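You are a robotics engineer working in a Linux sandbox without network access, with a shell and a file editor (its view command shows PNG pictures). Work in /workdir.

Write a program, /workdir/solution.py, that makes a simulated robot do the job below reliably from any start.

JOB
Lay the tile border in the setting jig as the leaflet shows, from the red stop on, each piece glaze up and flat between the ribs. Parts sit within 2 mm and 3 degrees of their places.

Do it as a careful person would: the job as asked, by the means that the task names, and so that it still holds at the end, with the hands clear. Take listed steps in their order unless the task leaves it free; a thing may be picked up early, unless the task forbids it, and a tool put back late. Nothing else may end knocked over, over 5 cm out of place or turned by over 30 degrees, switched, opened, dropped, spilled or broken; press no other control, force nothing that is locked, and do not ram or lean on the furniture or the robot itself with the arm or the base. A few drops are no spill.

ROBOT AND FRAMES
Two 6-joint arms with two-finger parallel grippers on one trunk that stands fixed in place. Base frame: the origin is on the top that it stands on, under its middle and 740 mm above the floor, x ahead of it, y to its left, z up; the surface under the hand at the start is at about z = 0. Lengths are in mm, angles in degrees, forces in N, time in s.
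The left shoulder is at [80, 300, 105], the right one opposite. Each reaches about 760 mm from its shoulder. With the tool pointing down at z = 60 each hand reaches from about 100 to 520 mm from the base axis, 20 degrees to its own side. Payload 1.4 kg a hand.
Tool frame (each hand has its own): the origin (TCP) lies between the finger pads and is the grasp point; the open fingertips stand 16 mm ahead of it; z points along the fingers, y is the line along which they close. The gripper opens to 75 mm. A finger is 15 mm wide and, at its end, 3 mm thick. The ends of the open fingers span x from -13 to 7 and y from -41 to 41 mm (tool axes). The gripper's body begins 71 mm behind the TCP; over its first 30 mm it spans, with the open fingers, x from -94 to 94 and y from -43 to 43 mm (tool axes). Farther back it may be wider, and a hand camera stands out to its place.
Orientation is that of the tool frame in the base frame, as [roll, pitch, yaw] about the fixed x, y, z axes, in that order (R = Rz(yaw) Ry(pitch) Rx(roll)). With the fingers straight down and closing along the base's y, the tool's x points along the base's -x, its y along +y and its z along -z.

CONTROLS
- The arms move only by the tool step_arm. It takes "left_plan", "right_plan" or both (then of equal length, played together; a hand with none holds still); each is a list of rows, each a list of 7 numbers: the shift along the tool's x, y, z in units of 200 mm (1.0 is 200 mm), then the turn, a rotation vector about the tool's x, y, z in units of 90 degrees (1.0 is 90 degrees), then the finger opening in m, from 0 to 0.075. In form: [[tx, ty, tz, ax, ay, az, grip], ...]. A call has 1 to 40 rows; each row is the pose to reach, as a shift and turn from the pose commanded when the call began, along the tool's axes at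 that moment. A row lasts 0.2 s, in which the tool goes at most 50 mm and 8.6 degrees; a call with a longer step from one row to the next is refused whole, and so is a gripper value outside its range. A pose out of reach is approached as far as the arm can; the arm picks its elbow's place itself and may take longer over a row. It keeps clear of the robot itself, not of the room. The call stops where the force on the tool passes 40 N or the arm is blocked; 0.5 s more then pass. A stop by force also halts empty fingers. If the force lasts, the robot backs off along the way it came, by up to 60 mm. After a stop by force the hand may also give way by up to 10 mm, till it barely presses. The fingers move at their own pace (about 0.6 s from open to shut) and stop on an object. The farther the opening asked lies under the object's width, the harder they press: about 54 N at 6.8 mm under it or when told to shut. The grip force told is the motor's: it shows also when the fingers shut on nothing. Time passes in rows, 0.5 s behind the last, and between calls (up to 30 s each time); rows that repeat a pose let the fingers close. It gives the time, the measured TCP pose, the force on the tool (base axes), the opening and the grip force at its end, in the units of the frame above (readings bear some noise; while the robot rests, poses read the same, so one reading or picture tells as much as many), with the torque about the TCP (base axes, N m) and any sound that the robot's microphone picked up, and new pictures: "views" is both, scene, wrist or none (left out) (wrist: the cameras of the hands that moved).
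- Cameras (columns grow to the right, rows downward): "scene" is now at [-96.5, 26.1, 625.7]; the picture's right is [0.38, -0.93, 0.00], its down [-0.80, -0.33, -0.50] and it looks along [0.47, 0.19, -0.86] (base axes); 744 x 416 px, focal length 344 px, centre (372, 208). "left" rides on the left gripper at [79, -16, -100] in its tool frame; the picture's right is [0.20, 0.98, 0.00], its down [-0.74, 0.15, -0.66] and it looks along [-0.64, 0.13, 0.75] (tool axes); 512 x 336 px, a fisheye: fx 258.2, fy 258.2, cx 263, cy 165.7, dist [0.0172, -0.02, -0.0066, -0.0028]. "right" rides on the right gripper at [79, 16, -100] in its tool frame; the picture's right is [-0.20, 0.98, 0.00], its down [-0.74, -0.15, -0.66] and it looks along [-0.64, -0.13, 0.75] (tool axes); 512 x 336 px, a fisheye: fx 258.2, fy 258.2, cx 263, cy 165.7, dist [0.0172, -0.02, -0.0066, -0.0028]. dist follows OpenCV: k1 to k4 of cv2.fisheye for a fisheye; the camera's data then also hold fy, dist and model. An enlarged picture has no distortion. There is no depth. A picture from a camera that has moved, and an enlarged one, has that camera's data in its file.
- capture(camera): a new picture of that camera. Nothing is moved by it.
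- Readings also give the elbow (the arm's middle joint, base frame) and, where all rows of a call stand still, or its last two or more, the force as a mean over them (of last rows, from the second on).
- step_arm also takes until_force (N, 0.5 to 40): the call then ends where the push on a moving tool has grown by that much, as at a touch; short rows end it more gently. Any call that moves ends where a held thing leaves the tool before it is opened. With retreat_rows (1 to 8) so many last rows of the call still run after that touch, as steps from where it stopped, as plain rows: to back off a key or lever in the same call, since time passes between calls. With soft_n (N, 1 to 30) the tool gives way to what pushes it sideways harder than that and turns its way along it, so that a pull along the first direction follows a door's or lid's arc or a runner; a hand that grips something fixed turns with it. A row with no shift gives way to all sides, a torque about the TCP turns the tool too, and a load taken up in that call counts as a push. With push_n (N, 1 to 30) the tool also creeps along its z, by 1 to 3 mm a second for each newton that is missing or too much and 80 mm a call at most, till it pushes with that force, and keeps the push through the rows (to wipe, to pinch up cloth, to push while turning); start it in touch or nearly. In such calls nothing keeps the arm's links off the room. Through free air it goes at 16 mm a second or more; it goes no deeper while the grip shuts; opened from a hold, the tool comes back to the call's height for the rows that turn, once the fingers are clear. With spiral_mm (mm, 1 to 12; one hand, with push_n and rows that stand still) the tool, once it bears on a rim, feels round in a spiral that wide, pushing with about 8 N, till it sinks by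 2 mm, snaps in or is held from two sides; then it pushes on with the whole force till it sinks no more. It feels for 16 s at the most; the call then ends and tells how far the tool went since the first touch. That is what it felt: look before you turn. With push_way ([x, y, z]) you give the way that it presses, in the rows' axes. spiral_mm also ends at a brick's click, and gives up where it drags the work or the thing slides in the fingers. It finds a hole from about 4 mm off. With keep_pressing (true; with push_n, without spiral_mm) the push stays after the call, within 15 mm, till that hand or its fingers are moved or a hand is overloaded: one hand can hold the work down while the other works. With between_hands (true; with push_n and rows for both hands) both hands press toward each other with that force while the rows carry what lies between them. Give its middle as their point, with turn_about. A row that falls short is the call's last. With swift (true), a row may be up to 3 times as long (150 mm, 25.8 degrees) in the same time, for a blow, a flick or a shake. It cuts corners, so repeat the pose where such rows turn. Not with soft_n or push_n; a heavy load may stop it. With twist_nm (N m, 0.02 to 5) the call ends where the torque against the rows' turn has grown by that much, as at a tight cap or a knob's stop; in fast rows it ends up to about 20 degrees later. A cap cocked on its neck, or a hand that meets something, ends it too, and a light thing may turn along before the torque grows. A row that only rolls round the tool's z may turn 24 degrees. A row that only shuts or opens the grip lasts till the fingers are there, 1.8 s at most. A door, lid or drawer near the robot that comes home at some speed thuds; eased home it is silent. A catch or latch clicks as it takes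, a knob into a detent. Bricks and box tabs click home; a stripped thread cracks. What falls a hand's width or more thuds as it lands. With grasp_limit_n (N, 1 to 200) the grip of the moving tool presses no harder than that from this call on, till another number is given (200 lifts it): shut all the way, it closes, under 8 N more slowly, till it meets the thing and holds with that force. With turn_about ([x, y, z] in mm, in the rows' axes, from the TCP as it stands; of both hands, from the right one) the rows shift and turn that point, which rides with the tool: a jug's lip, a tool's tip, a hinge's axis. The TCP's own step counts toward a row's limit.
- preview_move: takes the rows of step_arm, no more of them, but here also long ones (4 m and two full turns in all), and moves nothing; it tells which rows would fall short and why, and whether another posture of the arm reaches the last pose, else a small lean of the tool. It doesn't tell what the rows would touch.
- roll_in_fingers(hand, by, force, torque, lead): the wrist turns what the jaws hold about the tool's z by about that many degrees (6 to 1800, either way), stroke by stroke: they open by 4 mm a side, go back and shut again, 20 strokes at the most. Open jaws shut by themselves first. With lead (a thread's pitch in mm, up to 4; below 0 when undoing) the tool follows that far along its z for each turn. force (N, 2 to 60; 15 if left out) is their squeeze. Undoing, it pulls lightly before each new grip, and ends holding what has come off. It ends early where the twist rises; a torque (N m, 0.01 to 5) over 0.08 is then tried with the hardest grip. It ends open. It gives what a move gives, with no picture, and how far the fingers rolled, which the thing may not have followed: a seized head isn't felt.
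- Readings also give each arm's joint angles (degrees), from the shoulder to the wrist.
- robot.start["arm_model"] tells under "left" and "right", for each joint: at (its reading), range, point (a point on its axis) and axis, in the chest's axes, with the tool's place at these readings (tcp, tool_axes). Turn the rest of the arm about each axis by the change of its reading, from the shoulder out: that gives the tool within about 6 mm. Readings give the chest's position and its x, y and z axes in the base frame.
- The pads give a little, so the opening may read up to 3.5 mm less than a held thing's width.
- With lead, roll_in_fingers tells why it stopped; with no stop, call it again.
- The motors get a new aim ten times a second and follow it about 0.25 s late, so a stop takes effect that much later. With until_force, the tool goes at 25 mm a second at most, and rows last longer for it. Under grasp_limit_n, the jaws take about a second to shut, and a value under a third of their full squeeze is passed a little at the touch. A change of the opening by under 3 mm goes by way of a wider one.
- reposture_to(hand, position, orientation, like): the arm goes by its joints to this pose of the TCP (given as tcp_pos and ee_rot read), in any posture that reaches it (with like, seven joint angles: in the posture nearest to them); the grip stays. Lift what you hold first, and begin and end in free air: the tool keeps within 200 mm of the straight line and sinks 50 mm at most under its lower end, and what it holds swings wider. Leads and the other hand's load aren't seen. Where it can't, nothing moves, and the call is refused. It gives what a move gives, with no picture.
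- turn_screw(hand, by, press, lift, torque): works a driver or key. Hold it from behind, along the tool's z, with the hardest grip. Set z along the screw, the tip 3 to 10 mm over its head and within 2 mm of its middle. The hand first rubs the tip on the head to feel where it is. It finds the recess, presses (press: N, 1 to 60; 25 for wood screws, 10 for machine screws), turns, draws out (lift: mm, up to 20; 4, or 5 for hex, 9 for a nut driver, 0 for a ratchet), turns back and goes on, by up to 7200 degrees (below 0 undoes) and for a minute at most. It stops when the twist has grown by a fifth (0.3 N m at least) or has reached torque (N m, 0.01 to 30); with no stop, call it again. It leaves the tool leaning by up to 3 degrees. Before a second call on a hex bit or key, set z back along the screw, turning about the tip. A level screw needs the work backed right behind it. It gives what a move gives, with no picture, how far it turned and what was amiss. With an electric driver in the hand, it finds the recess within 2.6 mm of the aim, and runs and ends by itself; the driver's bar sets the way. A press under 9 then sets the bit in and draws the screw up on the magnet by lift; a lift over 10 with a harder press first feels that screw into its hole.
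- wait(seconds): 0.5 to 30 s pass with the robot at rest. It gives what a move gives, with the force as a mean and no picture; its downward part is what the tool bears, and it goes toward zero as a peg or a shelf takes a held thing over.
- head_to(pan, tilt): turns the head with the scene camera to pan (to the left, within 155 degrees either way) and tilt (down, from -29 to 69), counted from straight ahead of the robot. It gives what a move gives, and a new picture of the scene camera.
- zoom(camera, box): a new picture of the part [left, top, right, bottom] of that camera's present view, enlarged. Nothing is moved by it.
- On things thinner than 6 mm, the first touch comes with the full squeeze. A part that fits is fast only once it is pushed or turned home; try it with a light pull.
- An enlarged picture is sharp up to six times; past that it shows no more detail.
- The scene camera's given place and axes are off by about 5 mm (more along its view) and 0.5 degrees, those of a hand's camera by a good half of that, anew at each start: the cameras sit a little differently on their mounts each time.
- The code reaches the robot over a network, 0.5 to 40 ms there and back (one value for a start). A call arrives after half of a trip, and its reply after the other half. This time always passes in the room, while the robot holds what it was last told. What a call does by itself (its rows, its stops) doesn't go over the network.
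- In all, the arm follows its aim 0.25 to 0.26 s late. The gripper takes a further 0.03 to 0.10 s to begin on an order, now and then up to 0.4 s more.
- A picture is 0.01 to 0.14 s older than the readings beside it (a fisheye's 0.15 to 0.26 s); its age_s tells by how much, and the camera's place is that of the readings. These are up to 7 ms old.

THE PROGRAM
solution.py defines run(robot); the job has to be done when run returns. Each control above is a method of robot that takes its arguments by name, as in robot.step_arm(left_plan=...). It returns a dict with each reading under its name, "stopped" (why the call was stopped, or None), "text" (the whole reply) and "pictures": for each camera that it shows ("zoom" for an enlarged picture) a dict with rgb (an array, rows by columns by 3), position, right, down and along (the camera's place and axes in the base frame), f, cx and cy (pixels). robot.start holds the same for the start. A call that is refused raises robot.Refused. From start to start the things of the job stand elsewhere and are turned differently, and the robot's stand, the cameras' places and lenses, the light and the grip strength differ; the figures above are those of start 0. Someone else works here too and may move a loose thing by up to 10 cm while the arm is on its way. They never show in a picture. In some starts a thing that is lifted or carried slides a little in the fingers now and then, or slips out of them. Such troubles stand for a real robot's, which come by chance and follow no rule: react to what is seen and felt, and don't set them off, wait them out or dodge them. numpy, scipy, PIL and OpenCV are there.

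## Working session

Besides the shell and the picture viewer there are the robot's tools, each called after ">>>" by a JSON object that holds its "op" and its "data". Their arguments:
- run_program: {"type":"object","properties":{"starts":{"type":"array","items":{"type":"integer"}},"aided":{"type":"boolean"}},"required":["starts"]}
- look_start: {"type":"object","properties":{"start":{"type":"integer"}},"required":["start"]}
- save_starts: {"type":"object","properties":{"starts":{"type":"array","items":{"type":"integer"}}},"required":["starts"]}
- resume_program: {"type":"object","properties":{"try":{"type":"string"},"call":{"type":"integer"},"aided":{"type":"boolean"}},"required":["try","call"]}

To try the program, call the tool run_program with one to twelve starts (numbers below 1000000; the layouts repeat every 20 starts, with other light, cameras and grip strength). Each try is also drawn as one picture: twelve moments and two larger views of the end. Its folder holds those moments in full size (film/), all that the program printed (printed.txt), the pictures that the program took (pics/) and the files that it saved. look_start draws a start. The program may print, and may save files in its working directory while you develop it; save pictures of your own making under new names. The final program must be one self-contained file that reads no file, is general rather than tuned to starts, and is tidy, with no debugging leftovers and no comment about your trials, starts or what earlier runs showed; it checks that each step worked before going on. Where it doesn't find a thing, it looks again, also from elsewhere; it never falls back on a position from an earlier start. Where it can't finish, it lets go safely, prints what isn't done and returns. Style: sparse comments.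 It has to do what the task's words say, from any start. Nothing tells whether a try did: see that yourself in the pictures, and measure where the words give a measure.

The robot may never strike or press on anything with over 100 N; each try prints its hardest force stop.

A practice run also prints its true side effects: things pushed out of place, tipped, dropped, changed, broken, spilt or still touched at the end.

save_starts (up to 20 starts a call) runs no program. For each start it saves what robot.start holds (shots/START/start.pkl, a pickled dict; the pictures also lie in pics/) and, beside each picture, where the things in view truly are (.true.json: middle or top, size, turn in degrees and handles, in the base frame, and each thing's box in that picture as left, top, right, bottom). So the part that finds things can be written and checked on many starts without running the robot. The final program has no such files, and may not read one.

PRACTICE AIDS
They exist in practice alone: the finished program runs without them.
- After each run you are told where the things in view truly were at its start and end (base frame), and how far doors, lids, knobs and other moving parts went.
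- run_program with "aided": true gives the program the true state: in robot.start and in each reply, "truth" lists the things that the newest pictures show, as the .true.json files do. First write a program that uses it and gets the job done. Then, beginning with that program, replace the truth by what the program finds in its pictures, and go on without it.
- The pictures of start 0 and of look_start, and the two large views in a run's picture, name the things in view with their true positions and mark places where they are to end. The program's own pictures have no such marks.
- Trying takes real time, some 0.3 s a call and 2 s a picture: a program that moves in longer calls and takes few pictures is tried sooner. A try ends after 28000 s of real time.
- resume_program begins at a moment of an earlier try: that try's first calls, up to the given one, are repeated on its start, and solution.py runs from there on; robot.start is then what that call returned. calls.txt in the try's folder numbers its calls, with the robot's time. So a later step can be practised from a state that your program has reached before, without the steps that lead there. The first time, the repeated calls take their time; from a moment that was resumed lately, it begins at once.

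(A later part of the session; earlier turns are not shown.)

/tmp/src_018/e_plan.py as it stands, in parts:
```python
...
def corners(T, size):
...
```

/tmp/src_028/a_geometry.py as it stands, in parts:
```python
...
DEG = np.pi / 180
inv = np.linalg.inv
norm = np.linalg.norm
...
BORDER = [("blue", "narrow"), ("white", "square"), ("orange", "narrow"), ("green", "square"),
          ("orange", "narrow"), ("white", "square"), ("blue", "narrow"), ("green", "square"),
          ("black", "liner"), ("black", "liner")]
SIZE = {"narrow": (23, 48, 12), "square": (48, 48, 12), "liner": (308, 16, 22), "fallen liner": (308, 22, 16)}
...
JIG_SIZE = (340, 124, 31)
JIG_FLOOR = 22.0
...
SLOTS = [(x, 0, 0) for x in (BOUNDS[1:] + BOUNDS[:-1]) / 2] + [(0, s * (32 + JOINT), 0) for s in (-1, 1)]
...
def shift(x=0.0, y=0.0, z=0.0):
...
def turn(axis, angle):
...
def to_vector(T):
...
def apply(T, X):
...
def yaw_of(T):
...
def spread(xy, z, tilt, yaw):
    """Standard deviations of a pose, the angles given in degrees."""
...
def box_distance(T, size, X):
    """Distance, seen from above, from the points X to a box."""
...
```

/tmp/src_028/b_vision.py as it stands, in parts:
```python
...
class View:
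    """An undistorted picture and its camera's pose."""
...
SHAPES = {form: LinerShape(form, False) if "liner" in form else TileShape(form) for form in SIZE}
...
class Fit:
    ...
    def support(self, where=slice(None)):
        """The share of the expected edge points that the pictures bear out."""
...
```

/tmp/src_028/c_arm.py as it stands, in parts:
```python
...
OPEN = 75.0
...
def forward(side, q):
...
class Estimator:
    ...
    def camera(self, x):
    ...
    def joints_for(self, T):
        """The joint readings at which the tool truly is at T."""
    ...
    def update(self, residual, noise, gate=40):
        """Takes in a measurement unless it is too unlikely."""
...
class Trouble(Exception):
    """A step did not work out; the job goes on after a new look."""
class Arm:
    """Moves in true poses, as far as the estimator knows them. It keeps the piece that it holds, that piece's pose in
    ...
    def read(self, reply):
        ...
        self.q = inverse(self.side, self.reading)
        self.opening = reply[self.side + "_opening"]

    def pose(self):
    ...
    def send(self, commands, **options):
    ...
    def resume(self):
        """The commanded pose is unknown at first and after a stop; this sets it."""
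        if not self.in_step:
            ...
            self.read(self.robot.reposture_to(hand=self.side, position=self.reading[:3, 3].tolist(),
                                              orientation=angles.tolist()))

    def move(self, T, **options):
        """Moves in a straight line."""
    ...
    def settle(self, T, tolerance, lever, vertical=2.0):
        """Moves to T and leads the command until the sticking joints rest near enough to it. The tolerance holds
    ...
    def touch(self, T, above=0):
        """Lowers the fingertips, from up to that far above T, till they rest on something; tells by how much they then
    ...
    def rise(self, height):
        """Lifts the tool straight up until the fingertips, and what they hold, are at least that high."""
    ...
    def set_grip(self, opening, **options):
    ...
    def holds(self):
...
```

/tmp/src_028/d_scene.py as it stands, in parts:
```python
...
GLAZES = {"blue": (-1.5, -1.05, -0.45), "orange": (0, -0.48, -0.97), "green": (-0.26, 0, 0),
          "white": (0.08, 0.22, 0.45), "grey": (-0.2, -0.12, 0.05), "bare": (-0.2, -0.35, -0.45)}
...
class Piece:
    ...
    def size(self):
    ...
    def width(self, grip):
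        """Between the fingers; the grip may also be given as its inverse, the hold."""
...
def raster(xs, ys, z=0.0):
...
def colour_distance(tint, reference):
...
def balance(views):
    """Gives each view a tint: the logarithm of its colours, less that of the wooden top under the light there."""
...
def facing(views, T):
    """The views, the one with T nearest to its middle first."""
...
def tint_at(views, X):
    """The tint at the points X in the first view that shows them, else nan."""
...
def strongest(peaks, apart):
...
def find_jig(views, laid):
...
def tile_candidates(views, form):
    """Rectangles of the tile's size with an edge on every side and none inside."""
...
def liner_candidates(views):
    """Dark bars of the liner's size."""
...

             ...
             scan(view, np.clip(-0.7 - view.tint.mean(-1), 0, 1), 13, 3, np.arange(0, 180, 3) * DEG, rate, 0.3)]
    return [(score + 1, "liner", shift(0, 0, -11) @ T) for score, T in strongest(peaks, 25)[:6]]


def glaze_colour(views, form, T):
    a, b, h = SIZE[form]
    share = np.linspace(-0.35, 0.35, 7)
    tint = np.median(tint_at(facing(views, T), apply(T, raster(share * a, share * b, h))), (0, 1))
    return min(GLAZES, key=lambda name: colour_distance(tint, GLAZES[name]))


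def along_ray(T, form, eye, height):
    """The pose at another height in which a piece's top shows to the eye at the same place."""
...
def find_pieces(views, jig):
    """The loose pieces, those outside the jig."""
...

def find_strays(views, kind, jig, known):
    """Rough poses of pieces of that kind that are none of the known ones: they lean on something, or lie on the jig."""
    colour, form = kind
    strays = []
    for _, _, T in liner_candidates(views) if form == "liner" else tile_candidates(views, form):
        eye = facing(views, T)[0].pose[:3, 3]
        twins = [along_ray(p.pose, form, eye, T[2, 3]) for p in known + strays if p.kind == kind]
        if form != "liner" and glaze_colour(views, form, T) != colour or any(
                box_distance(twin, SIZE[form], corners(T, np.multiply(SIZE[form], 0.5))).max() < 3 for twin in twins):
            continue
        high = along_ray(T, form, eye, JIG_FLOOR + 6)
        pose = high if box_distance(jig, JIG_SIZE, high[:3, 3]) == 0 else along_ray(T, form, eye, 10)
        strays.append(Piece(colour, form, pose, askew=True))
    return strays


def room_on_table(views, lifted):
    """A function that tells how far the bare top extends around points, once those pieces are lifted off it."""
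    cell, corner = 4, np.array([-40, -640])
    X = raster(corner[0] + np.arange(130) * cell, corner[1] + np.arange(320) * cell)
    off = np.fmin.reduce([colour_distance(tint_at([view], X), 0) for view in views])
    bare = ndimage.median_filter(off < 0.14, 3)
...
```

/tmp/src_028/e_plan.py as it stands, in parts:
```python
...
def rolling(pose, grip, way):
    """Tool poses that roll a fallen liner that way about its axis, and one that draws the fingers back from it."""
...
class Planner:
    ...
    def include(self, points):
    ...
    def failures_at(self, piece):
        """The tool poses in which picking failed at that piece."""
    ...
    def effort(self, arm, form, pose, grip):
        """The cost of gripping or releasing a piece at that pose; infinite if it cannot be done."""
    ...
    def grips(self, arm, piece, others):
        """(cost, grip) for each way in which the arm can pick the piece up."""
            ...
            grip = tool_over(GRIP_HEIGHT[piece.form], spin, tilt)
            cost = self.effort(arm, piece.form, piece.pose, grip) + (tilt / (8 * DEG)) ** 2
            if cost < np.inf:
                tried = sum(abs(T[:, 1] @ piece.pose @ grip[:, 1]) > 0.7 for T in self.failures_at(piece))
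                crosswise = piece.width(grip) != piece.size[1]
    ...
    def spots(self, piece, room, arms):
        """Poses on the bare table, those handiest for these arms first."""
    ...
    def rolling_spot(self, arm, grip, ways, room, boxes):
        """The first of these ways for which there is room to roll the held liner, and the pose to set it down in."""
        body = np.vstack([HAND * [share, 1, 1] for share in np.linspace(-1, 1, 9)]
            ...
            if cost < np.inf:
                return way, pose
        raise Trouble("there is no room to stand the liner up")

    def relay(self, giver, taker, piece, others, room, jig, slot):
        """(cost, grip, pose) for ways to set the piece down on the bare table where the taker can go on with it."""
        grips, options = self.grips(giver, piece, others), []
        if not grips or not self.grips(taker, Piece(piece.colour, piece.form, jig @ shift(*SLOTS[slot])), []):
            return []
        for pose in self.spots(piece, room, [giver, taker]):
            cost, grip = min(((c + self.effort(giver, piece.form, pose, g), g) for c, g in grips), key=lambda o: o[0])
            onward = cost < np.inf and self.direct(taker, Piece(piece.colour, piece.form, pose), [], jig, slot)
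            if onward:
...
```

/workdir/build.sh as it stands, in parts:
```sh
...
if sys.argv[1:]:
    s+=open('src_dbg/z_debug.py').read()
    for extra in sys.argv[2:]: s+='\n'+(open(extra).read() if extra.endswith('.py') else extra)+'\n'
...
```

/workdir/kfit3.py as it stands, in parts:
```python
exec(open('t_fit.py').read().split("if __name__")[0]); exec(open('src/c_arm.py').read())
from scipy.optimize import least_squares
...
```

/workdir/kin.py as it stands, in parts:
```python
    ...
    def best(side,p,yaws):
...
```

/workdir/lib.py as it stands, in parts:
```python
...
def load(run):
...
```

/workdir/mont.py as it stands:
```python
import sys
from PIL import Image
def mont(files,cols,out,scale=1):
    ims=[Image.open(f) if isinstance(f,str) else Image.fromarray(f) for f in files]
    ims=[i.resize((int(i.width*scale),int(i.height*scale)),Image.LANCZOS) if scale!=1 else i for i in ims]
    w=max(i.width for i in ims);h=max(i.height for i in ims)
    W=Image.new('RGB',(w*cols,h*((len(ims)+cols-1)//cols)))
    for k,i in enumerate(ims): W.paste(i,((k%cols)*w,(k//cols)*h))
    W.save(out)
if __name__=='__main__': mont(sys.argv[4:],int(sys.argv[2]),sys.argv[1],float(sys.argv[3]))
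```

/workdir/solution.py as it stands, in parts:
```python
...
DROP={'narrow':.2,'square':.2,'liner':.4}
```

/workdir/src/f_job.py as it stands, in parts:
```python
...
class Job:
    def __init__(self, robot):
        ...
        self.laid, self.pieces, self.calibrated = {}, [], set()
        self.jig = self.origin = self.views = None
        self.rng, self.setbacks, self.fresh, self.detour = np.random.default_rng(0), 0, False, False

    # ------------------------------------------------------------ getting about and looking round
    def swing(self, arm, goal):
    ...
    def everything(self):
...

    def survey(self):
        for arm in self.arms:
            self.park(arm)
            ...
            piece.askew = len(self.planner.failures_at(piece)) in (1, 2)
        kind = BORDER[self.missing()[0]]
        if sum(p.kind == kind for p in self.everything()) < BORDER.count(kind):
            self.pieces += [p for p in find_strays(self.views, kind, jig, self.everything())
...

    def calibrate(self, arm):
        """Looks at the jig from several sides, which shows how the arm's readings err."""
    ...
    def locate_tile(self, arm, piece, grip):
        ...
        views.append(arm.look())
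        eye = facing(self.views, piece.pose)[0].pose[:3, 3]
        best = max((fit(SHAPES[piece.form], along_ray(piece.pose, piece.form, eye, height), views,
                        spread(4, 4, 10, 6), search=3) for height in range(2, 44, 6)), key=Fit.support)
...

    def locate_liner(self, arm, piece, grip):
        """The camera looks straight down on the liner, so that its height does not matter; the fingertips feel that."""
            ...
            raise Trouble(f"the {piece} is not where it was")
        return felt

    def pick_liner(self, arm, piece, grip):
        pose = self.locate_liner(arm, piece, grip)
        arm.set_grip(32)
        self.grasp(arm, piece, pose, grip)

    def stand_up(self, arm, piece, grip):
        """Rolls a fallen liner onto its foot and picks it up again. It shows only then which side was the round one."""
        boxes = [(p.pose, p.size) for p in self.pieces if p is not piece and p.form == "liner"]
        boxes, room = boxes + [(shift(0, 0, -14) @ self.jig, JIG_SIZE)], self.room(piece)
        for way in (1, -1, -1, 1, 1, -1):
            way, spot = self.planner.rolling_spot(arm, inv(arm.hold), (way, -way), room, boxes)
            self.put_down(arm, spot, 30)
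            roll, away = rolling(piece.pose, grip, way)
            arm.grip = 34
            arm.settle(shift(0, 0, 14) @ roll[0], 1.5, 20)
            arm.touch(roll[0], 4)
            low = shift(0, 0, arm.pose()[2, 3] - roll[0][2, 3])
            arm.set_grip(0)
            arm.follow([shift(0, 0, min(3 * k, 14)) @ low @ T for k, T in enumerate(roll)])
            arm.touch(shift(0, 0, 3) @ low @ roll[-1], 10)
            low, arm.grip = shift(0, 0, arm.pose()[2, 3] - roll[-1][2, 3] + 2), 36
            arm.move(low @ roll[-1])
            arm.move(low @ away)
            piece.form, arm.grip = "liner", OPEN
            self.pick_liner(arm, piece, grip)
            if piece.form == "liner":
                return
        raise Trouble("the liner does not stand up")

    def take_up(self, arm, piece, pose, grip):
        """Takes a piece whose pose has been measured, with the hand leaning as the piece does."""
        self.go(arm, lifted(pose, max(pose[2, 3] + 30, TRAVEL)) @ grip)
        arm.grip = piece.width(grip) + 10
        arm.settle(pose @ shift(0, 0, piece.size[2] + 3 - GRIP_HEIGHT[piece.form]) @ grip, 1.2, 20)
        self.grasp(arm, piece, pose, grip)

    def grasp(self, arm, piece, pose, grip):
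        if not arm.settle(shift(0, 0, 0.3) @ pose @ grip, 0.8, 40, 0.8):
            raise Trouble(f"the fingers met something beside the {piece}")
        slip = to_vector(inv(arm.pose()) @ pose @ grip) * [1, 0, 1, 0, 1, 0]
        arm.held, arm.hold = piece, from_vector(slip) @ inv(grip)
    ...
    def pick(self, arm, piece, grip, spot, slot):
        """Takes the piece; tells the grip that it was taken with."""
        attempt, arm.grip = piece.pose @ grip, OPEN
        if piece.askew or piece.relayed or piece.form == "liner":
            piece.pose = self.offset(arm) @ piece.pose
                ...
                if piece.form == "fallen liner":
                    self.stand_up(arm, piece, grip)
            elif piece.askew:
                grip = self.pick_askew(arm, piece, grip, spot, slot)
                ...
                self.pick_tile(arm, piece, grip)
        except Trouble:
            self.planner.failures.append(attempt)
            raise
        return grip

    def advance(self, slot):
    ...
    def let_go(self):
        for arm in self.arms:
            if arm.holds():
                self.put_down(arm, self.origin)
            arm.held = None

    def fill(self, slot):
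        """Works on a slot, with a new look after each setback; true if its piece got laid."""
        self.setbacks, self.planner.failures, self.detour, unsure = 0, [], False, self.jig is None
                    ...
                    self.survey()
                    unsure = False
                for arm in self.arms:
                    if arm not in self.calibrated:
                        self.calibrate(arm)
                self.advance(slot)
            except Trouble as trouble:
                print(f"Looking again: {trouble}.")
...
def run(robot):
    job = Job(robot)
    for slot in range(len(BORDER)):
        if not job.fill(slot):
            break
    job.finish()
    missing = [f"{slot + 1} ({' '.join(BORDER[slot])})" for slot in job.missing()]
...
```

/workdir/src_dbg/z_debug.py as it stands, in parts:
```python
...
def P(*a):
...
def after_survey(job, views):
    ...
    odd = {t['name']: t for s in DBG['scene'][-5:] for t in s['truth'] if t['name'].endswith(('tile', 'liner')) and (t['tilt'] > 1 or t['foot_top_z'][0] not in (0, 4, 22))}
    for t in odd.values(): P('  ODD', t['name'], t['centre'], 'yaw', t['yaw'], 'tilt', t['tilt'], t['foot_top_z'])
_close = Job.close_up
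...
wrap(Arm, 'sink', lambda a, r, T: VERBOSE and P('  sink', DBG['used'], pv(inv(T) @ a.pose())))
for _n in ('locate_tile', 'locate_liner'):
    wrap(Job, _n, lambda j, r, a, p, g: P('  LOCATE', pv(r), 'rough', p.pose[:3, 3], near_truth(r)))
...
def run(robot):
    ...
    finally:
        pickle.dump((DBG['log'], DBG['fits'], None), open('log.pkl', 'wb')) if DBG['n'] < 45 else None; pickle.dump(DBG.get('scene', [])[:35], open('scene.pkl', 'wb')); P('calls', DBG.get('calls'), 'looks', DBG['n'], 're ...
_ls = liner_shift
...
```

View /tmp/m.png

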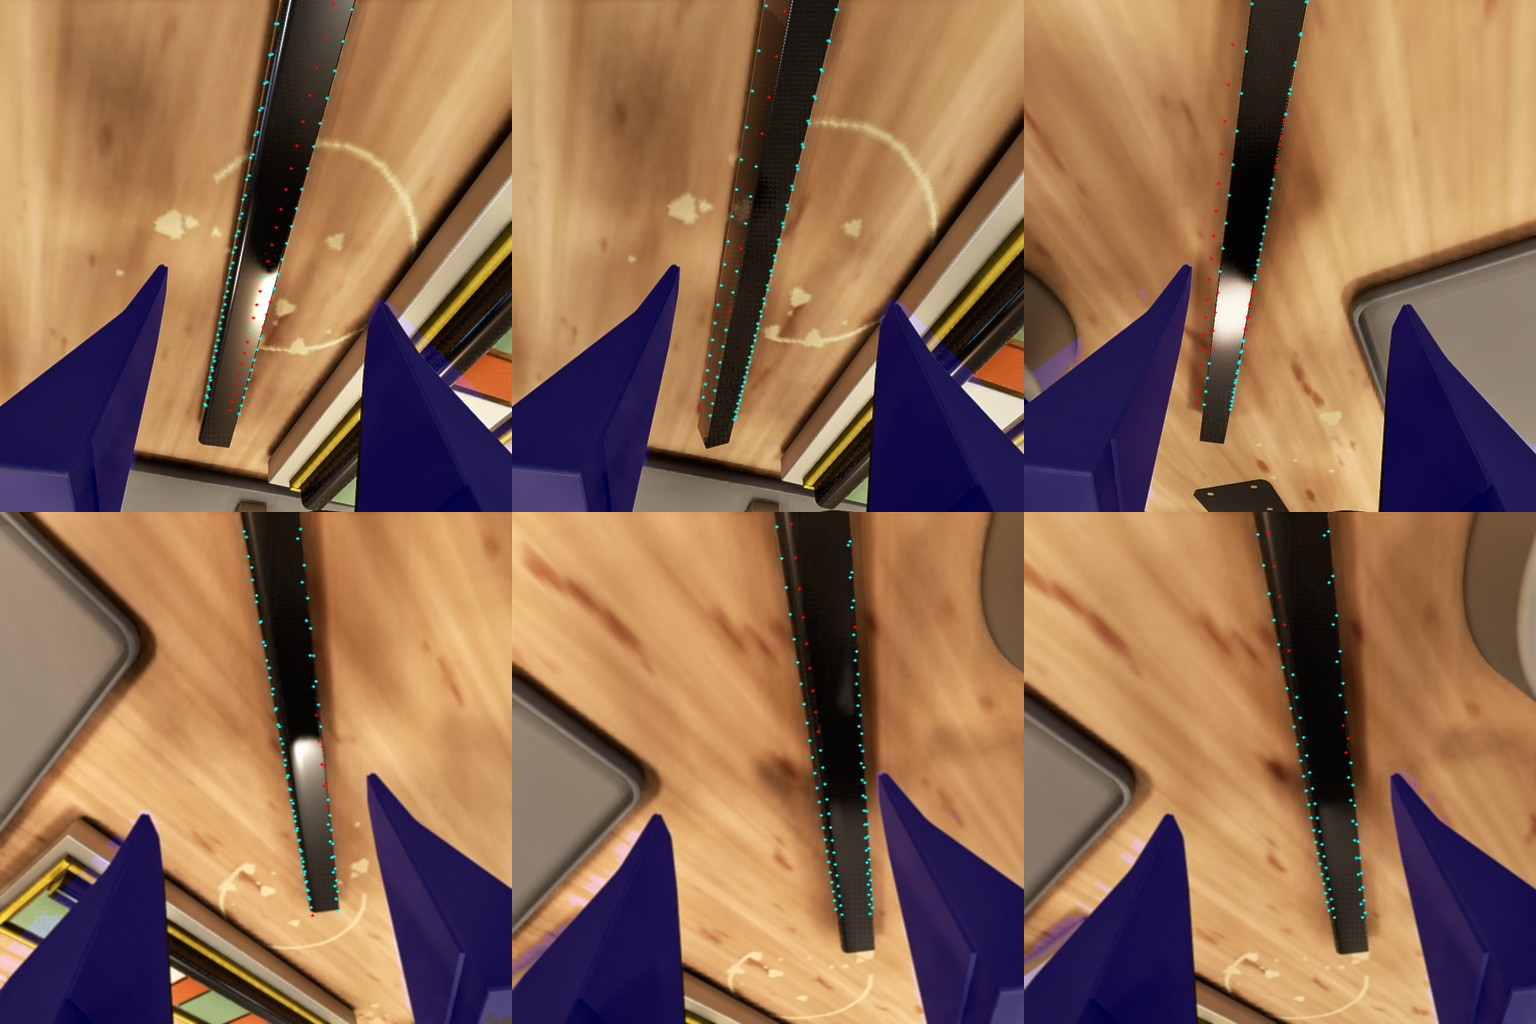

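```bash
cd /workdir
cat lib.py | head -30; cat > t_rev.py <<'P'
import pickle,sys,glob,numpy as np
exec('\n\n'.join(open(f).read() for f in sorted(glob.glob('/workdir/src/*.py'))))
np.set_printoptions(precision=2,suppress=True,linewidth=200)
def surveys(pattern):
    for f in sorted(glob.glob(pattern)):
        S=pickle.load(open(f,'rb'))
        for k in range(0,len(S)-4,5):
            views=[View(dict(rgb=s['rgb'],f=s['f'],cx=s['centre'][0],cy=s['centre'][1]),s['pose']) for s in S[k:k+5]]
            truth={(t['name'],*t['centre']):t for s in S[k:k+5] for t in (s['truth'] or [])}
            yield f.split('/')[1],k//5,views,S[k].get('laid',{}),list(truth.values())
if __name__=='__main__':
    tints={}
    for name,k,views,laid,truth in surveys('runs/0[23][0-9]_*/scene.pkl'):
        if len(laid)<9: continue
        balance(views); jig=find_jig(views,laid)
        if jig is None: print(name,k,'NO JIG'); continue
        bad=[]
        for slot,T in laid.items():
            c,form=BORDER[slot]; a,b,h=SIZE[form]; share=np.linspace(-.35,.35,7)
            t=np.median(tint_at(facing(views,jig),apply(jig@T,raster(share*a,share*b,h-4*(form=='liner')))),(0,1))
            tints.setdefault(c,[]).append(t)
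            if form!='liner' and min(GLAZES,key=lambda n:colour_distance(t,GLAZES[n]))!=c: bad.append((slot,c,t))
        s=9;T=shift(*SLOTS[9]);a,b,h=SIZE['liner']
        tints.setdefault('empty',[]).append(np.median(tint_at(facing(views,jig),apply(jig@T,raster(share*a,share*b,h-4))),(0,1)))
        if bad: print(name,k,bad)
    for c,t in tints.items(): print(c,len(t),np.median(t,0),np.percentile(np.mean(t,1),[0,5,50,95,100]))
P
ls runs/*/scene.pkl | wc -l; time python t_rev.py
```

```text
import sys,pickle,time,glob
exec('\n'.join(open(f).read() for f in sorted(glob.glob('/workdir/src/*.py'))))
from mont import mont
np.set_printoptions(precision=2,suppress=True,linewidth=170)
def pv(T):
    v=to_vector(T); return np.r_[v[:3],v[3:]/DEG]
def load(run):
    L,F,S=pickle.load(open(f'/workdir/runs/{run}/log.pkl','rb'))[:3]; return {l['num']:l for l in L},F,S
def mkview(l,pose=None):
    v=View(dict(rgb=l['rgb'],f=l['f'],cx=l['centre'][0],cy=l['centre'][1]),pose if pose is not None else l['pose'] if 'pose' in l else l['tool']@l['mount'])
    if 'blocked' in l and l['blocked'].ndim==1: v.blocked=np.unpackbits(l['blocked']).reshape(v.blocked.shape)
    return v
def crop(v,X,pad=20,k=4,pts=(),gamma=1):
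    u=v.project(X); a=np.maximum(u.min(0).astype(int)-pad,0); b=u.max(0).astype(int)+pad
    im=(255*(v.rgb[a[1]:b[1],a[0]:b[0]]/255)**gamma).astype('uint8'); im=cv2.resize(im,None,fx=k,fy=k,interpolation=cv2.INTER_CUBIC)
    for P,c in zip(pts,[(0,255,255),(255,0,255),(0,255,0)]):
        for p in (v.project(P)-a)*k-.5: cv2.circle(im,tuple((p*16).astype(int)),20,c,-1,cv2.LINE_AA,4)
    return im
def epts(shape,T,v): return apply(T,shape.edges(apply(inv(T),v.pose[:3,3]))[:,:3])
10
027_start57 3 [(0, 'blue', array([-0.54, -0.36,  0.03]))]
030_start115 6 [(5, 'white', array([-0.14, -0.04,  0.18])), (7, 'green', array([-1.79, -1.79, -1.65]))]
blue 20 [-1.54 -1.08 -0.43] [-1.86 -1.19 -1.02 -0.71 -0.29]
white 20 [0.08 0.24 0.49] [-0.    0.19  0.27  0.31  0.32]
orange 20 [-0.03 -0.48 -0.87] [-0.92 -0.6  -0.46 -0.43 -0.36]
green 20 [-0.31 -0.04 -0.04] [-1.74 -0.36 -0.12 -0.1  -0.1 ]
black 10 [-1.47 -1.46 -1.32] [-1.55 -1.54 -1.42 -1.26 -1.25]
empty 10 [-0.2  -0.12 -0.34] [-1.57 -1.07 -0.21 -0.11 -0.11]
real	0m14.072s
user	0m17.476s
sys	0m0.300s
```

```bash
cd /workdir && cat > t_stray.py <<'P'
from t_rev import *
for name,k,views,laid,truth in surveys(sys.argv[1]):
    odd=[t for t in truth if t['name'].endswith(('tile','liner')) and (t['tilt']>1 or t['foot_top_z'][0] not in (0,4,22))]
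    if not odd: continue
    balance(views); jig=find_jig(views,laid); t=odd[0]
    kind=('black','liner') if 'liner' in t['name'] else tuple(t['name'].split()[:2]); form=kind[1]
    pieces=find_pieces(views,jig)
    print(name,k,t['name'],t['centre'],t['yaw'],t['tilt'],'| found',[p.pose[:3,3] for p in pieces if p.kind==kind],'laid',len(laid))
    for sc,_,T in liner_candidates(views) if form=='liner' else tile_candidates(views,form):
        if form!='liner' and glaze_colour(views,form,T)!=kind[0]: continue
        eye=facing(views,T)[0].pose[:3,3]
        c=inv(jig)@along_ray(T,form,eye,JIG_FLOOR+(0 if form=='liner' else -9))
        s=min(range(10),key=lambda s:norm(c[:2,3]-SLOTS[s][:2]))
        print('    %.2f'%sc,T[:2,3],'%.0f'%(yaw_of(T)/DEG),'slot',s,c[:2,3]-SLOTS[s][:2],'%.0f'%((yaw_of(c)/DEG+45)%90-45))
P
python t_stray.py 'runs/030_start11[1245]/scene.pkl' 2>&1 | cut -c1-200 | head -90
```

```text
030_start111 1 white square tile [410.0, 459.0, 16.0] 25.0 16 | found [array([ 275.  , -103.48,    4.  ]), array([415.06, 458.12,   4.  ])] laid 1
    0.97 [ 275.01 -102.86] 0 slot 7 [ 128.23 -104.81] 0
    0.71 [415.87 458.4 ] 23 slot 0 [-152.71   33.47] 23
030_start111 2 white square tile [410.0, 459.0, 16.0] 25.0 16 | found [array([415.15, 458.24,   4.  ])] laid 4
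    0.96 [388.87 265.94] 0 slot 1 [-2.38  6.89] 0
    0.72 [415.23 457.37] 23 slot 0 [-151.82   32.64] 23
030_start111 3 white square tile [410.0, 459.0, 16.0] 25.0 16 | found [array([414.69, 458.29,   4.  ])] laid 4
    0.96 [388.8  266.04] 0 slot 1 [-2.34  6.78] 0
    0.72 [415.16 457.46] 23 slot 0 [-151.75   32.62] 23
030_start111 5 black pencil liner [207.0, 78.0, 8.0] 66.0 90 | found [array([ 373.21, -180.07,    4.  ]), array([207.78,  74.39,   0.  ])] laid 8
    1.79 [ 377.79 -177.06] 177 slot 7 [198.44 -12.06] -3
    1.69 [213.05  74.77] 66 slot 8 [  84.76 -135.81] -24
    1.57 [ 417.07 -181.35] 0 slot 7 [202.61  25.92] -0
    1.49 [ 470.66 -181.93] 177 slot 7 [203.2   77.74] -3
    1.48 [225.26 108.71] 60 slot 8 [  50.04 -123.98] -30
    1.44 [ 545.01 -159.3 ] 12 slot 7 [181.36 149.64] 12
030_start112 2 white square tile [457.0, 421.0, 18.0] -64.0 15 | found [array([ 262.89, -104.07,    4.  ])] laid 1
    0.97 [ 262.94 -104.22] 0 slot 9 [ -0.87 265.58] 20
    0.92 [240.37 226.71] 68 slot 7 [3.68 2.66] -2
    0.91 [311.78 203.43] 68 slot 5 [ 7.66 -0.33] -2
    0.49 [463.36 423.25] 30 slot 8 [  -4.74 -219.55] -40
030_start112 3 white square tile [457.0, 421.0, 18.0] -64.0 15 | found [array([ 262.18, -103.41,    4.  ])] laid 1
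    0.96 [ 262.46 -103.6 ] 0 slot 9 [ -0.99 264.6 ] 20
    0.93 [237.05 230.04] 68 slot 7 [ 6.94 -0.02] -2
    0.91 [312.49 203.12] 68 slot 5 [ 5.94 -0.99] -2
    0.51 [461.24 424.41] 30 slot 8 [  -3.47 -220.61] -40
030_start112 4 white square tile [457.0, 421.0, 18.0] -64.0 15 | found [array([ 263.38, -104.57,    4.  ])] laid 1
    0.97 [ 266.75 -107.15] 0 slot 9 [ -4.28 267.13] 20
    0.92 [239.88 228.84] 68 slot 7 [5.84 1.03] -2
    0.90 [313.48 202.68] 68 slot 5 [ 6.83 -0.01] -2
    0.54 [473.63 429.17] 30 slot 8 [ -11.34 -228.24] -40
030_start112 5 white square tile [457.0, 421.0, 18.0] -64.0 15 | found [array([ 261.64, -103.5 ,    4.  ])] laid 1
    0.97 [ 260.9  -102.93] 0 slot 9 [  0.66 263.96] 20
    0.92 [237.61 230.29] 68 slot 7 [ 6.51 -1.07] -2
    0.91 [313.4 198.7] 68 slot 5 [3.6  2.15] -2
    0.53 [460.66 423.89] 30 slot 8 [  -3.15 -220.58] -40
030_start112 6 white square tile [457.0, 421.0, 18.0] -64.0 15 | found [array([ 263.06, -104.63,    4.  ])] laid 1
    0.97 [ 262.87 -104.87] 0 slot 9 [ -0.04 266.14] 20
    0.91 [242.28 225.93] 68 slot 7 [2.57 2.62] -2
    0.90 [313.67 202.73] 68 slot 5 [ 6.58 -0.39] -2
    0.53 [462.4  424.98] 30 slot 8 [  -2.51 -220.83] -40
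    0.37 [475.63 432.22] 38 slot 8 [ -12.23 -232.03] -32
030_start114 1 white square tile [398.0, 230.0, 33.0] 167.0 9 | found [array([ 283.14, -105.79,    4.  ])] laid 1
    0.97 [ 282.48 -104.87] 7 slot 0 [-122.16 -147.36] -31
    0.89 [310.97 114.38] 38 slot 1 [-3.75  4.26] -1
    0.81 [430.64 242.18] 75 slot 5 [11.14 28.79] 36
030_start114 2 white square tile [399.0, 230.0, 33.0] 168.0 9 | found [array([ 284.02, -105.98,    4.  ])] laid 1
    0.97 [ 284.51 -104.54] 7 slot 0 [-121.23 -148.08] -31
    0.95 [431.98 243.67] 75 slot 5 [12.21 29.22] 36
    0.89 [312.62 113.13] 38 slot 1 [-4.12  2.47] -1
030_start114 4 white square tile [337.0, -27.0, 17.0] -27.0 19 | found [array([353.78, -30.25,   4.  ])] laid 5
    0.96 [320.88 113.78] 38 slot 1 [ 3.53 -2.73] -1
    0.64 [350.26 -26.24] 68 slot 0 [ -21.45 -129.24] 29
030_start114 5 white square tile [337.0, -27.0, 17.0] -27.0 19 | found [] laid 5
    0.96 [321.15 114.43] 38 slot 1 [ 3.98 -2.34] -1
    0.63 [351.05 -26.55] 68 slot 0 [ -21.29 -129.83] 29
030_start115 1 green square tile [388.0, 306.0, 40.0] -86.0 0 | found [array([361.29, 470.02,   4.  ])] laid 3
    0.90 [360.95 470.19] 0 slot 0 [-163.78  -22.69] 0
    0.79 [420.99 318.81] 0 slot 0 [-15.    36.72] 0
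030_start115 6 black pencil liner [383.0, 94.0, 42.0] 80.0 90 | found [] laid 9
    1.80 [348.25 166.28] 90 slot 8 [-4.03 -6.05] 0
    1.66 [409.24  89.37] 81 slot 5 [18.04 17.83] -9
    1.59 [348.25 115.28] 90 slot 5 [ -6.8  -41.26] 0
    1.57 [339.75 231.25] 96 slot 2 [ -2.24 -49.92] 6
    1.57 [353.75 209.99] 87 slot 2 [ 18.27 -36.3 ] -3
    1.57 [412.4  154.43] 81 slot 9 [  7.19 -14.76] -9
```

```bash
cd /workdir && python - <<'P'
from sub import *
# arm: posture-safe resync
sub('src/c_arm.py',
'''        self.opening = reply[self.side + "_opening"]
''','''        self.opening, self.joints = reply[self.side + "_opening"], list(reply[self.side + "_joint angles"])
''',
'''        """The commanded pose is unknown at first and after a stop; this sets it."""''',
'''        """The commanded pose is unknown at first and after a stop, and it drifts; this sets it."""''',
'''                                              orientation=angles.tolist()))''',
'''                                              orientation=angles.tolist(), like=self.joints))''')
# scene
sub('src/d_scene.py',
'strongest(peaks, 25)[:6]]','strongest(peaks, 25)[:12]]',
'''def glaze_colour(views, form, T):
    a, b, h = SIZE[form]
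    share = np.linspace(-0.35, 0.35, 7)
    tint = np.median(tint_at(facing(views, T), apply(T, raster(share * a, share * b, h))), (0, 1))
''','''def glaze_colour(views, form, T):
    a, b, h = SIZE[form]
    share = np.linspace(-0.35, 0.35, 7)
    tint = np.median(tint_at(facing(views, T), apply(T, raster(share * a, share * b, min(h, 17)))), (0, 1))
    if form == "liner":
        return "black" if tint.mean() < -0.6 else "bare"
''')
between('src/d_scene.py','def find_strays','def room_on_table','''def find_strays(views, kind, jig, known):
    """(score, piece) for rough poses of pieces of that kind that are none of the known ones: they lean on something,
    or lie on the jig. What lies square with the jig is more likely a part of it."""
    colour, form = kind
    strays = []
    for score, _, T in liner_candidates(views) if form == "liner" else tile_candidates(views, form):
        eye = facing(views, T)[0].pose[:3, 3]
        twins = [along_ray(p.pose, form, eye, T[2, 3]) for p in known + [p for _, p in strays] if p.kind == kind]
        if glaze_colour(views, form, T) != colour or any(
                box_distance(twin, SIZE[form], corners(T, np.multiply(SIZE[form], 0.5))).max() < 3 for twin in twins):
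            continue
        pose = along_ray(T, form, eye, JIG_FLOOR + 6)
        if box_distance(jig, JIG_SIZE, pose[:3, 3]) > 0:
            pose = along_ray(T, form, eye, 10)
        elif abs(np.sin(2 * yaw_of(inv(jig) @ pose))) < np.sin(14 * DEG):
            score -= 0.8
        strays.append((score, Piece(colour, form, pose, askew=True)))
    return strays


''')
# planner
sub('src/e_plan.py',
'''            cost = self.effort(arm, piece.form, piece.pose, grip) + (tilt / (8 * DEG)) ** 2
            if cost < np.inf:
''','''            lean, slope = np.arcsin(np.clip((piece.pose @ grip)[2, :2], -1, 1))
            cost = (self.effort(arm, piece.form, piece.pose, grip)
                    + (max(abs(tilt), abs(lean)) ** 2 + slope ** 2) / (8 * DEG) ** 2)
            if cost < np.inf:
''',
'''        """The first of these ways for which there is room to roll the held liner, and the pose to set it down in."""''',
'''        """The first of these ways that there is room to roll the held liner, and the pose to set it down in."""''',
'''                return way, pose
        raise Trouble("there is no room to stand the liner up")
''','''                return way, pose
        return None, None

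    def turning_spot(self, arm, grips, room):
        """A pose on the table in which the arm can hold its liner with each of these grips."""
        cost, pose = min(((sum(self.effort(arm, arm.held.form, pose, grip) for grip in grips), pose)
                          for pose in self.spots(arm.held, room, [arm])), key=lambda o: o[0], default=(np.inf, None))
        if cost == np.inf:
            raise Trouble("there is no room to stand the liner up")
        return pose
''')
# job
sub('src/f_job.py',
'''        self.jig = self.origin = self.views = None
''','''        self.jig = self.origin = self.views = None
        self.last_seen = shift(300)
''',
'''    def survey(self):
        for arm in self.arms:''','''    def surplus(self, kind):
        return sum(p.kind == kind for p in self.everything()) - BORDER.count(kind)

    def survey(self):
        """Finds the jig and the loose pieces, and strikes off the laid ones that have left their places."""
        for arm in self.arms:''')
between('src/f_job.py','''        kind = BORDER[self.missing()[0]]
''','''    def calibrate(self, arm):''','''        for slot, T in list(self.laid.items()):
            colour, form = BORDER[slot]
            if (form == "liner" or self.surplus(BORDER[slot]) > 0) and glaze_colour(self.views, form, jig @ T) != colour:
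                del self.laid[slot]
        sure = [p for p in self.pieces if p.kind in BORDER and not p.askew]
        self.planner.include(np.vstack([corners(p.pose, p.size) for p in sure] + [corners(jig, JIG_SIZE)]))
        if self.missing() and self.surplus(BORDER[self.missing()[0]]) < 0:
            self.add_stray(BORDER[self.missing()[0]])

    def add_stray(self, kind):
        """Takes the likeliest rough find near the place where the piece went missing."""
        def doubt(find):
            score, piece = find
            return norm((piece.pose - self.last_seen)[:2, 3]) / 400 + 0.3 * len(self.planner.failures_at(piece)) - score

        finds = sorted(find_strays(self.views, kind, self.jig, self.everything()), key=doubt)
        self.pieces += [piece for _, piece in finds if piece.pose[0, 3] < self.planner.far + 15][:1]

''')
between('src/f_job.py','''        eye = facing(self.views, piece.pose)[0].pose[:3, 3]
''','''    def locate_liner(''','''        eye, top = facing(self.views, piece.pose)[0].pose[:3, 3], shift(0, 0, piece.size[2])
        flat = [(height, shift()) for height in range(2, 44, 6)]
        steep = [(height, turn(axis, a * DEG)) for height in (6, 14) for axis in (0, 1) for a in (-55, -30, 30, 55)]
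        fits = []
        for guesses in (flat, steep):
            fits += [fit(SHAPES[piece.form], along_ray(piece.pose, piece.form, eye, height) @ top @ lean @ inv(top),
                         views, spread(4, 4, 10, 6), search=3) for height, lean in guesses]
            if (best := max(fits, key=Fit.support)).support() > 0.75:
                break
        if best.support() < 0.6:
            raise Trouble(f"the {piece} cannot be made out")
        return self.loose(arm, piece, best.pose)

    def loose(self, arm, piece, pose):
        """The pose that the hand has found, unless it is that of a laid piece or of an empty cell in the jig."""
        at = apply(inv(self.offset(arm) @ self.jig), pose[:3, 3])
        cell = at[2] < -2.5 and box_distance(shift(), (300, 40), at) == 0
        if cell or at[2] < 3 and any(box_distance(T, SIZE[BORDER[k][1]], at) < 4 for k, T in self.laid.items()):
            raise Trouble(f"what looked like the {piece} belongs to the jig")
        return pose

''')
sub('src/f_job.py','''        return felt
''','''        return self.loose(arm, piece, felt)
''')
between('src/f_job.py','''    def pick_liner(''','''    def take_up(''','''    def pick_liner(self, arm, piece, grip):
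        piece.form, arm.grip = "liner", OPEN
        pose = self.locate_liner(arm, piece, grip)
        arm.set_grip(32)
        self.grasp(arm, piece, pose, grip)

    def roll(self, arm, piece, grip, way):
        """Takes a fallen liner with the hand leaning one way and lets it go leaning the other way."""
        roll, away = rolling(piece.pose, grip, way)
        arm.grip = 34
        arm.settle(shift(0, 0, 14) @ roll[0], 1.5, 20)
        arm.touch(roll[0], 4)
        low = shift(0, 0, arm.pose()[2, 3] - roll[0][2, 3])
        arm.set_grip(0)
        arm.follow([shift(0, 0, min(3 * k, 14)) @ low @ T for k, T in enumerate(roll)])
        arm.touch(shift(0, 0, 3) @ low @ roll[-1], 10)
        low, arm.grip = shift(0, 0, arm.pose()[2, 3] - roll[-1][2, 3] + 2), 36
        arm.move(low @ roll[-1])
        arm.move(low @ away)

    def stand_up(self, arm, piece, grip):
        """Rolls the held, fallen liner onto its foot and picks it up again; tells the grip. It shows only then which
        side was the round one. For the other way, the hand may have to take the liner turned about."""
        boxes = [(p.pose, p.size) for p in self.pieces if p is not piece and p.form == "liner"]
        boxes, room, ways = boxes + [(shift(0, 0, -14) @ self.jig, JIG_SIZE)], self.room(piece), (1, -1)
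        for _ in range(6):
            way, spot = self.planner.rolling_spot(arm, inv(arm.hold), ways, room, boxes)
            if way:
                self.put_down(arm, spot, 30)
                self.roll(arm, piece, grip, way)
                ways = (-way,)
            else:
                grip = turn(2, np.pi) @ grip
                self.put_down(arm, self.planner.turning_spot(arm, (inv(arm.hold), grip), room))
            self.pick_liner(arm, piece, grip)
            if piece.form == "liner":
                return grip
        raise Trouble("the liner does not stand up")

''')
sub('src/f_job.py',
'''        attempt, arm.grip = piece.pose @ grip, OPEN
''','''        attempt, arm.grip, arm.in_step = piece.pose @ grip, OPEN, False
''',
'''                    self.stand_up(arm, piece, grip)
''','''                    grip = self.stand_up(arm, piece, grip)
''',
'''        except Trouble:
            self.planner.failures.append(attempt)
''','''        except Trouble:
            self.planner.failures.append(attempt)
            if not piece.askew:
                self.last_seen = piece.pose
''',
'''            if arm.holds():
                self.put_down(arm, self.origin)
            arm.held = None

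    def fill''','''            if arm.holds():
                self.put_down(arm, self.origin)
            elif arm.held:
                self.last_seen, arm.held = arm.pose(), None

    def fill''',
'''                    unsure = False
                for arm in self.arms:
                    if arm not in self.calibrated:
                        self.calibrate(arm)
                self.advance(slot)
''','''                    unsure = False
                for arm in self.arms:
                    if arm not in self.calibrated:
                        self.calibrate(arm)
                self.advance(slot)
''',
'''    for slot in range(len(BORDER)):
        if not job.fill(slot):
            break
''','''    for _ in range(2 * len(BORDER)):
        if not job.missing():
            with suppress(Trouble):
                job.survey()
        if not job.missing() or not job.fill(job.missing()[0]):
            break
''')
P
cat > src_dbg/inject.py <<'P'
# dev only: lets pieces fall in mid-swing. DROPS = {slot: count}
IRNG = np.random.default_rng(int(time.time() * 1000) % 100000)
_follow = Arm.follow
def follow(self, poses, **k):
    job, slot = DBG.get('job'), DBG.get('slot')
    if self.held and self.held.form != 'fallen liner' and len(poses) > 8 and DROPS.get(slot, 0) and not k and DBG.get('carry') and IRNG.random() < 0.8:
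        DROPS[slot] -= 1; DBG['carry'] = False; job.setbacks = -1; job.planner.failures = []
        n = int(len(poses) * IRNG.uniform(0.1, 0.95))
        if self.held.form != 'liner' and IRNG.random() < 0.6:
            d = [box_distance(job.jig, np.subtract(JIG_SIZE, 60), T[:3, 3]) for T in poses]
            if min(d) < 25: n = max(0, int(np.argmin(abs(np.array(d) - IRNG.uniform(20, 55)))) - 1)
        cmds = [forward(self.side, self.estimator.joints_for(T) + self.lead) for T in poses[:n + 3]]
        if n > 12 and not self.send(cmds[:n - 10]): return False
        cmds = cmds[n - 10 if n > 12 else 0:]
        rows = [to_vector(inv(self.command) @ T) / np.repeat([200, 90 * DEG], 3) for T in cmds]
        g = [0] * (len(rows) - 3) + [(self.held.width(self.hold) + 5) / 1000] * 3
        self.read(self.robot.step_arm(**{self.side + '_plan': [[*map(float, r), x] for r, x in zip(rows, g)]}))
        self.in_step = False; self.resume(); self.rise(80); self.set_grip(0)
        P('INJECTED DROP', self.held, self.pose()[:3, 3])
        return False
    return _follow(self, poses, **k)
Arm.follow = follow
_pick2 = Job.pick
def pick2(self, *a):
    DBG['carry'] = False; g = _pick2(self, *a); DBG['carry'] = True; return g
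Job.pick = pick2
_fill = Job.fill
def fill2(self, slot):
    DBG.update(slot=slot, job=self)
    ok = _fill(self, slot)
    while not ok and self.setbacks < 8 and DBG['t'] < 4000: ok = _fill(self, slot)
    return ok
Job.fill = fill2
P
python - <<'P'
from sub import *
sub('src_dbg/z_debug.py',"[:35], open('scene.pkl'","[:0], open('scene.pkl'",
"""    for t in odd.values(): P(""","""    if odd: pickle.dump(DBG['scene'][-5:], open(f"odd{DBG['ns']:02d}.pkl", 'wb'))
    DBG['scene'] = []
    for t in odd.values(): P(""",
"""for _n in ('locate_tile', 'locate_liner'):""","""_lt = Job.locate_tile
def locate_tile(self, arm, piece, grip):
    try: return _lt(self, arm, piece, grip)
    finally: pickle.dump((DBG['log'][-2:], piece.pose, piece.form, facing(self.views, piece.pose)[0].pose[:3, 3]), open(f"lt{DBG['n']:03d}.pkl", 'wb'))
Job.locate_tile = locate_tile
wrap(Job, 'roll', None, lambda j, a, p, g, w: P('ROLL', w, p.pose[:2, 3], '%.0f' % (yaw_of(p.pose) / DEG)))
for _n in ('locate_tile', 'locate_liner'):""",
"""    return v
Arm.look = look""","""    DBG['log'] = DBG['log'][-2:]
    return v
Arm.look = look""",
"pickle.dump((DBG['log'], DBG['fits'], None), open('log.pkl', 'wb')) if DBG['n'] < 45 else None; ","")
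P
awk 'length>120 {print FILENAME": "FNR": "length}' src/*.py; sed -n 1,40p t_scene2.py; ls /tmp/sv | wc -l
```

```text
src/f_job.py: 114: 121
import os; os.environ['OMP_NUM_THREADS']='1'; os.environ['OPENBLAS_NUM_THREADS']='1'
exec(open('/workdir/lib.py').read())
cv2.setNumThreads(1)
from multiprocessing import Pool
def one(f):
    tr,S=pickle.load(open(f,'rb')); t=time.time(); V=[mkview(s) for s in S]; balance(V); laid=S[0].get('laid',{})
    J=find_jig(V,laid)
    if J is None: return f[8:-4],'NO JIG',0,[]
    ps=find_pieces(V,J); out=[]; seen=set()
    T=[x for x in tr if (x['name'].endswith('tile') or 'liner' in x['name']) and not (x['foot_top_z'][0]==22 and x['tilt']<1)]
    for p in ps:
        i=min(range(len(T)),key=lambda i:norm(p.pose[:2,3]-T[i]['centre'][:2]),default=None); x=T[i] if T else None
        if x and norm(p.pose[:2,3]-x['centre'][:2])<22 and p.form in x['name']:
            seen.add(i); dy=(yaw_of(p.pose)/DEG-x['yaw']+45)%90-45
            if p.colour not in x['name'] or p.pose[2,3]!=x['foot_top_z'][0] or abs(dy)>4: out.append(f'{x["name"]} z{x["foot_top_z"]}:{p} z{p.pose[2,3]} dyaw {dy:.0f}')
        elif p.kind in BORDER: out.append(f'EXTRA {p} {p.pose[:3,3].round()}')
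    out+=[f'MISSED {T[i]["name"]} {T[i]["centre"]} tilt {T[i]["tilt"]}' for i in range(len(T)) if i not in seen and 'grey' not in T[i]['name']]
    known=ps+[Piece(*BORDER[s],J@L) for s,L in laid.items()]
    if 'strays' in sys.argv:
        for kind in set(BORDER): out+=[f'STRAY {p} {p.pose[:3,3].round()}' for p in find_strays(V,kind,J,known)[:1]]
    return f[8:-4],' | '.join(out),time.time()-t
if __name__=='__main__':
    fs=[f for f in sorted(glob.glob('/tmp/sv/*.pkl')) if not [a for a in sys.argv[1:] if a!='strays'] or any(a in f for a in sys.argv[1:])]; ts=[]
    for r in Pool(2).imap(one,fs):
        ts.append(r[2])
        if r[1]: print(*r[:2],flush=True)
    print(len(ts),'surveys, mean %.1f max %.1f s'%(np.mean(ts),max(ts)))
91
```

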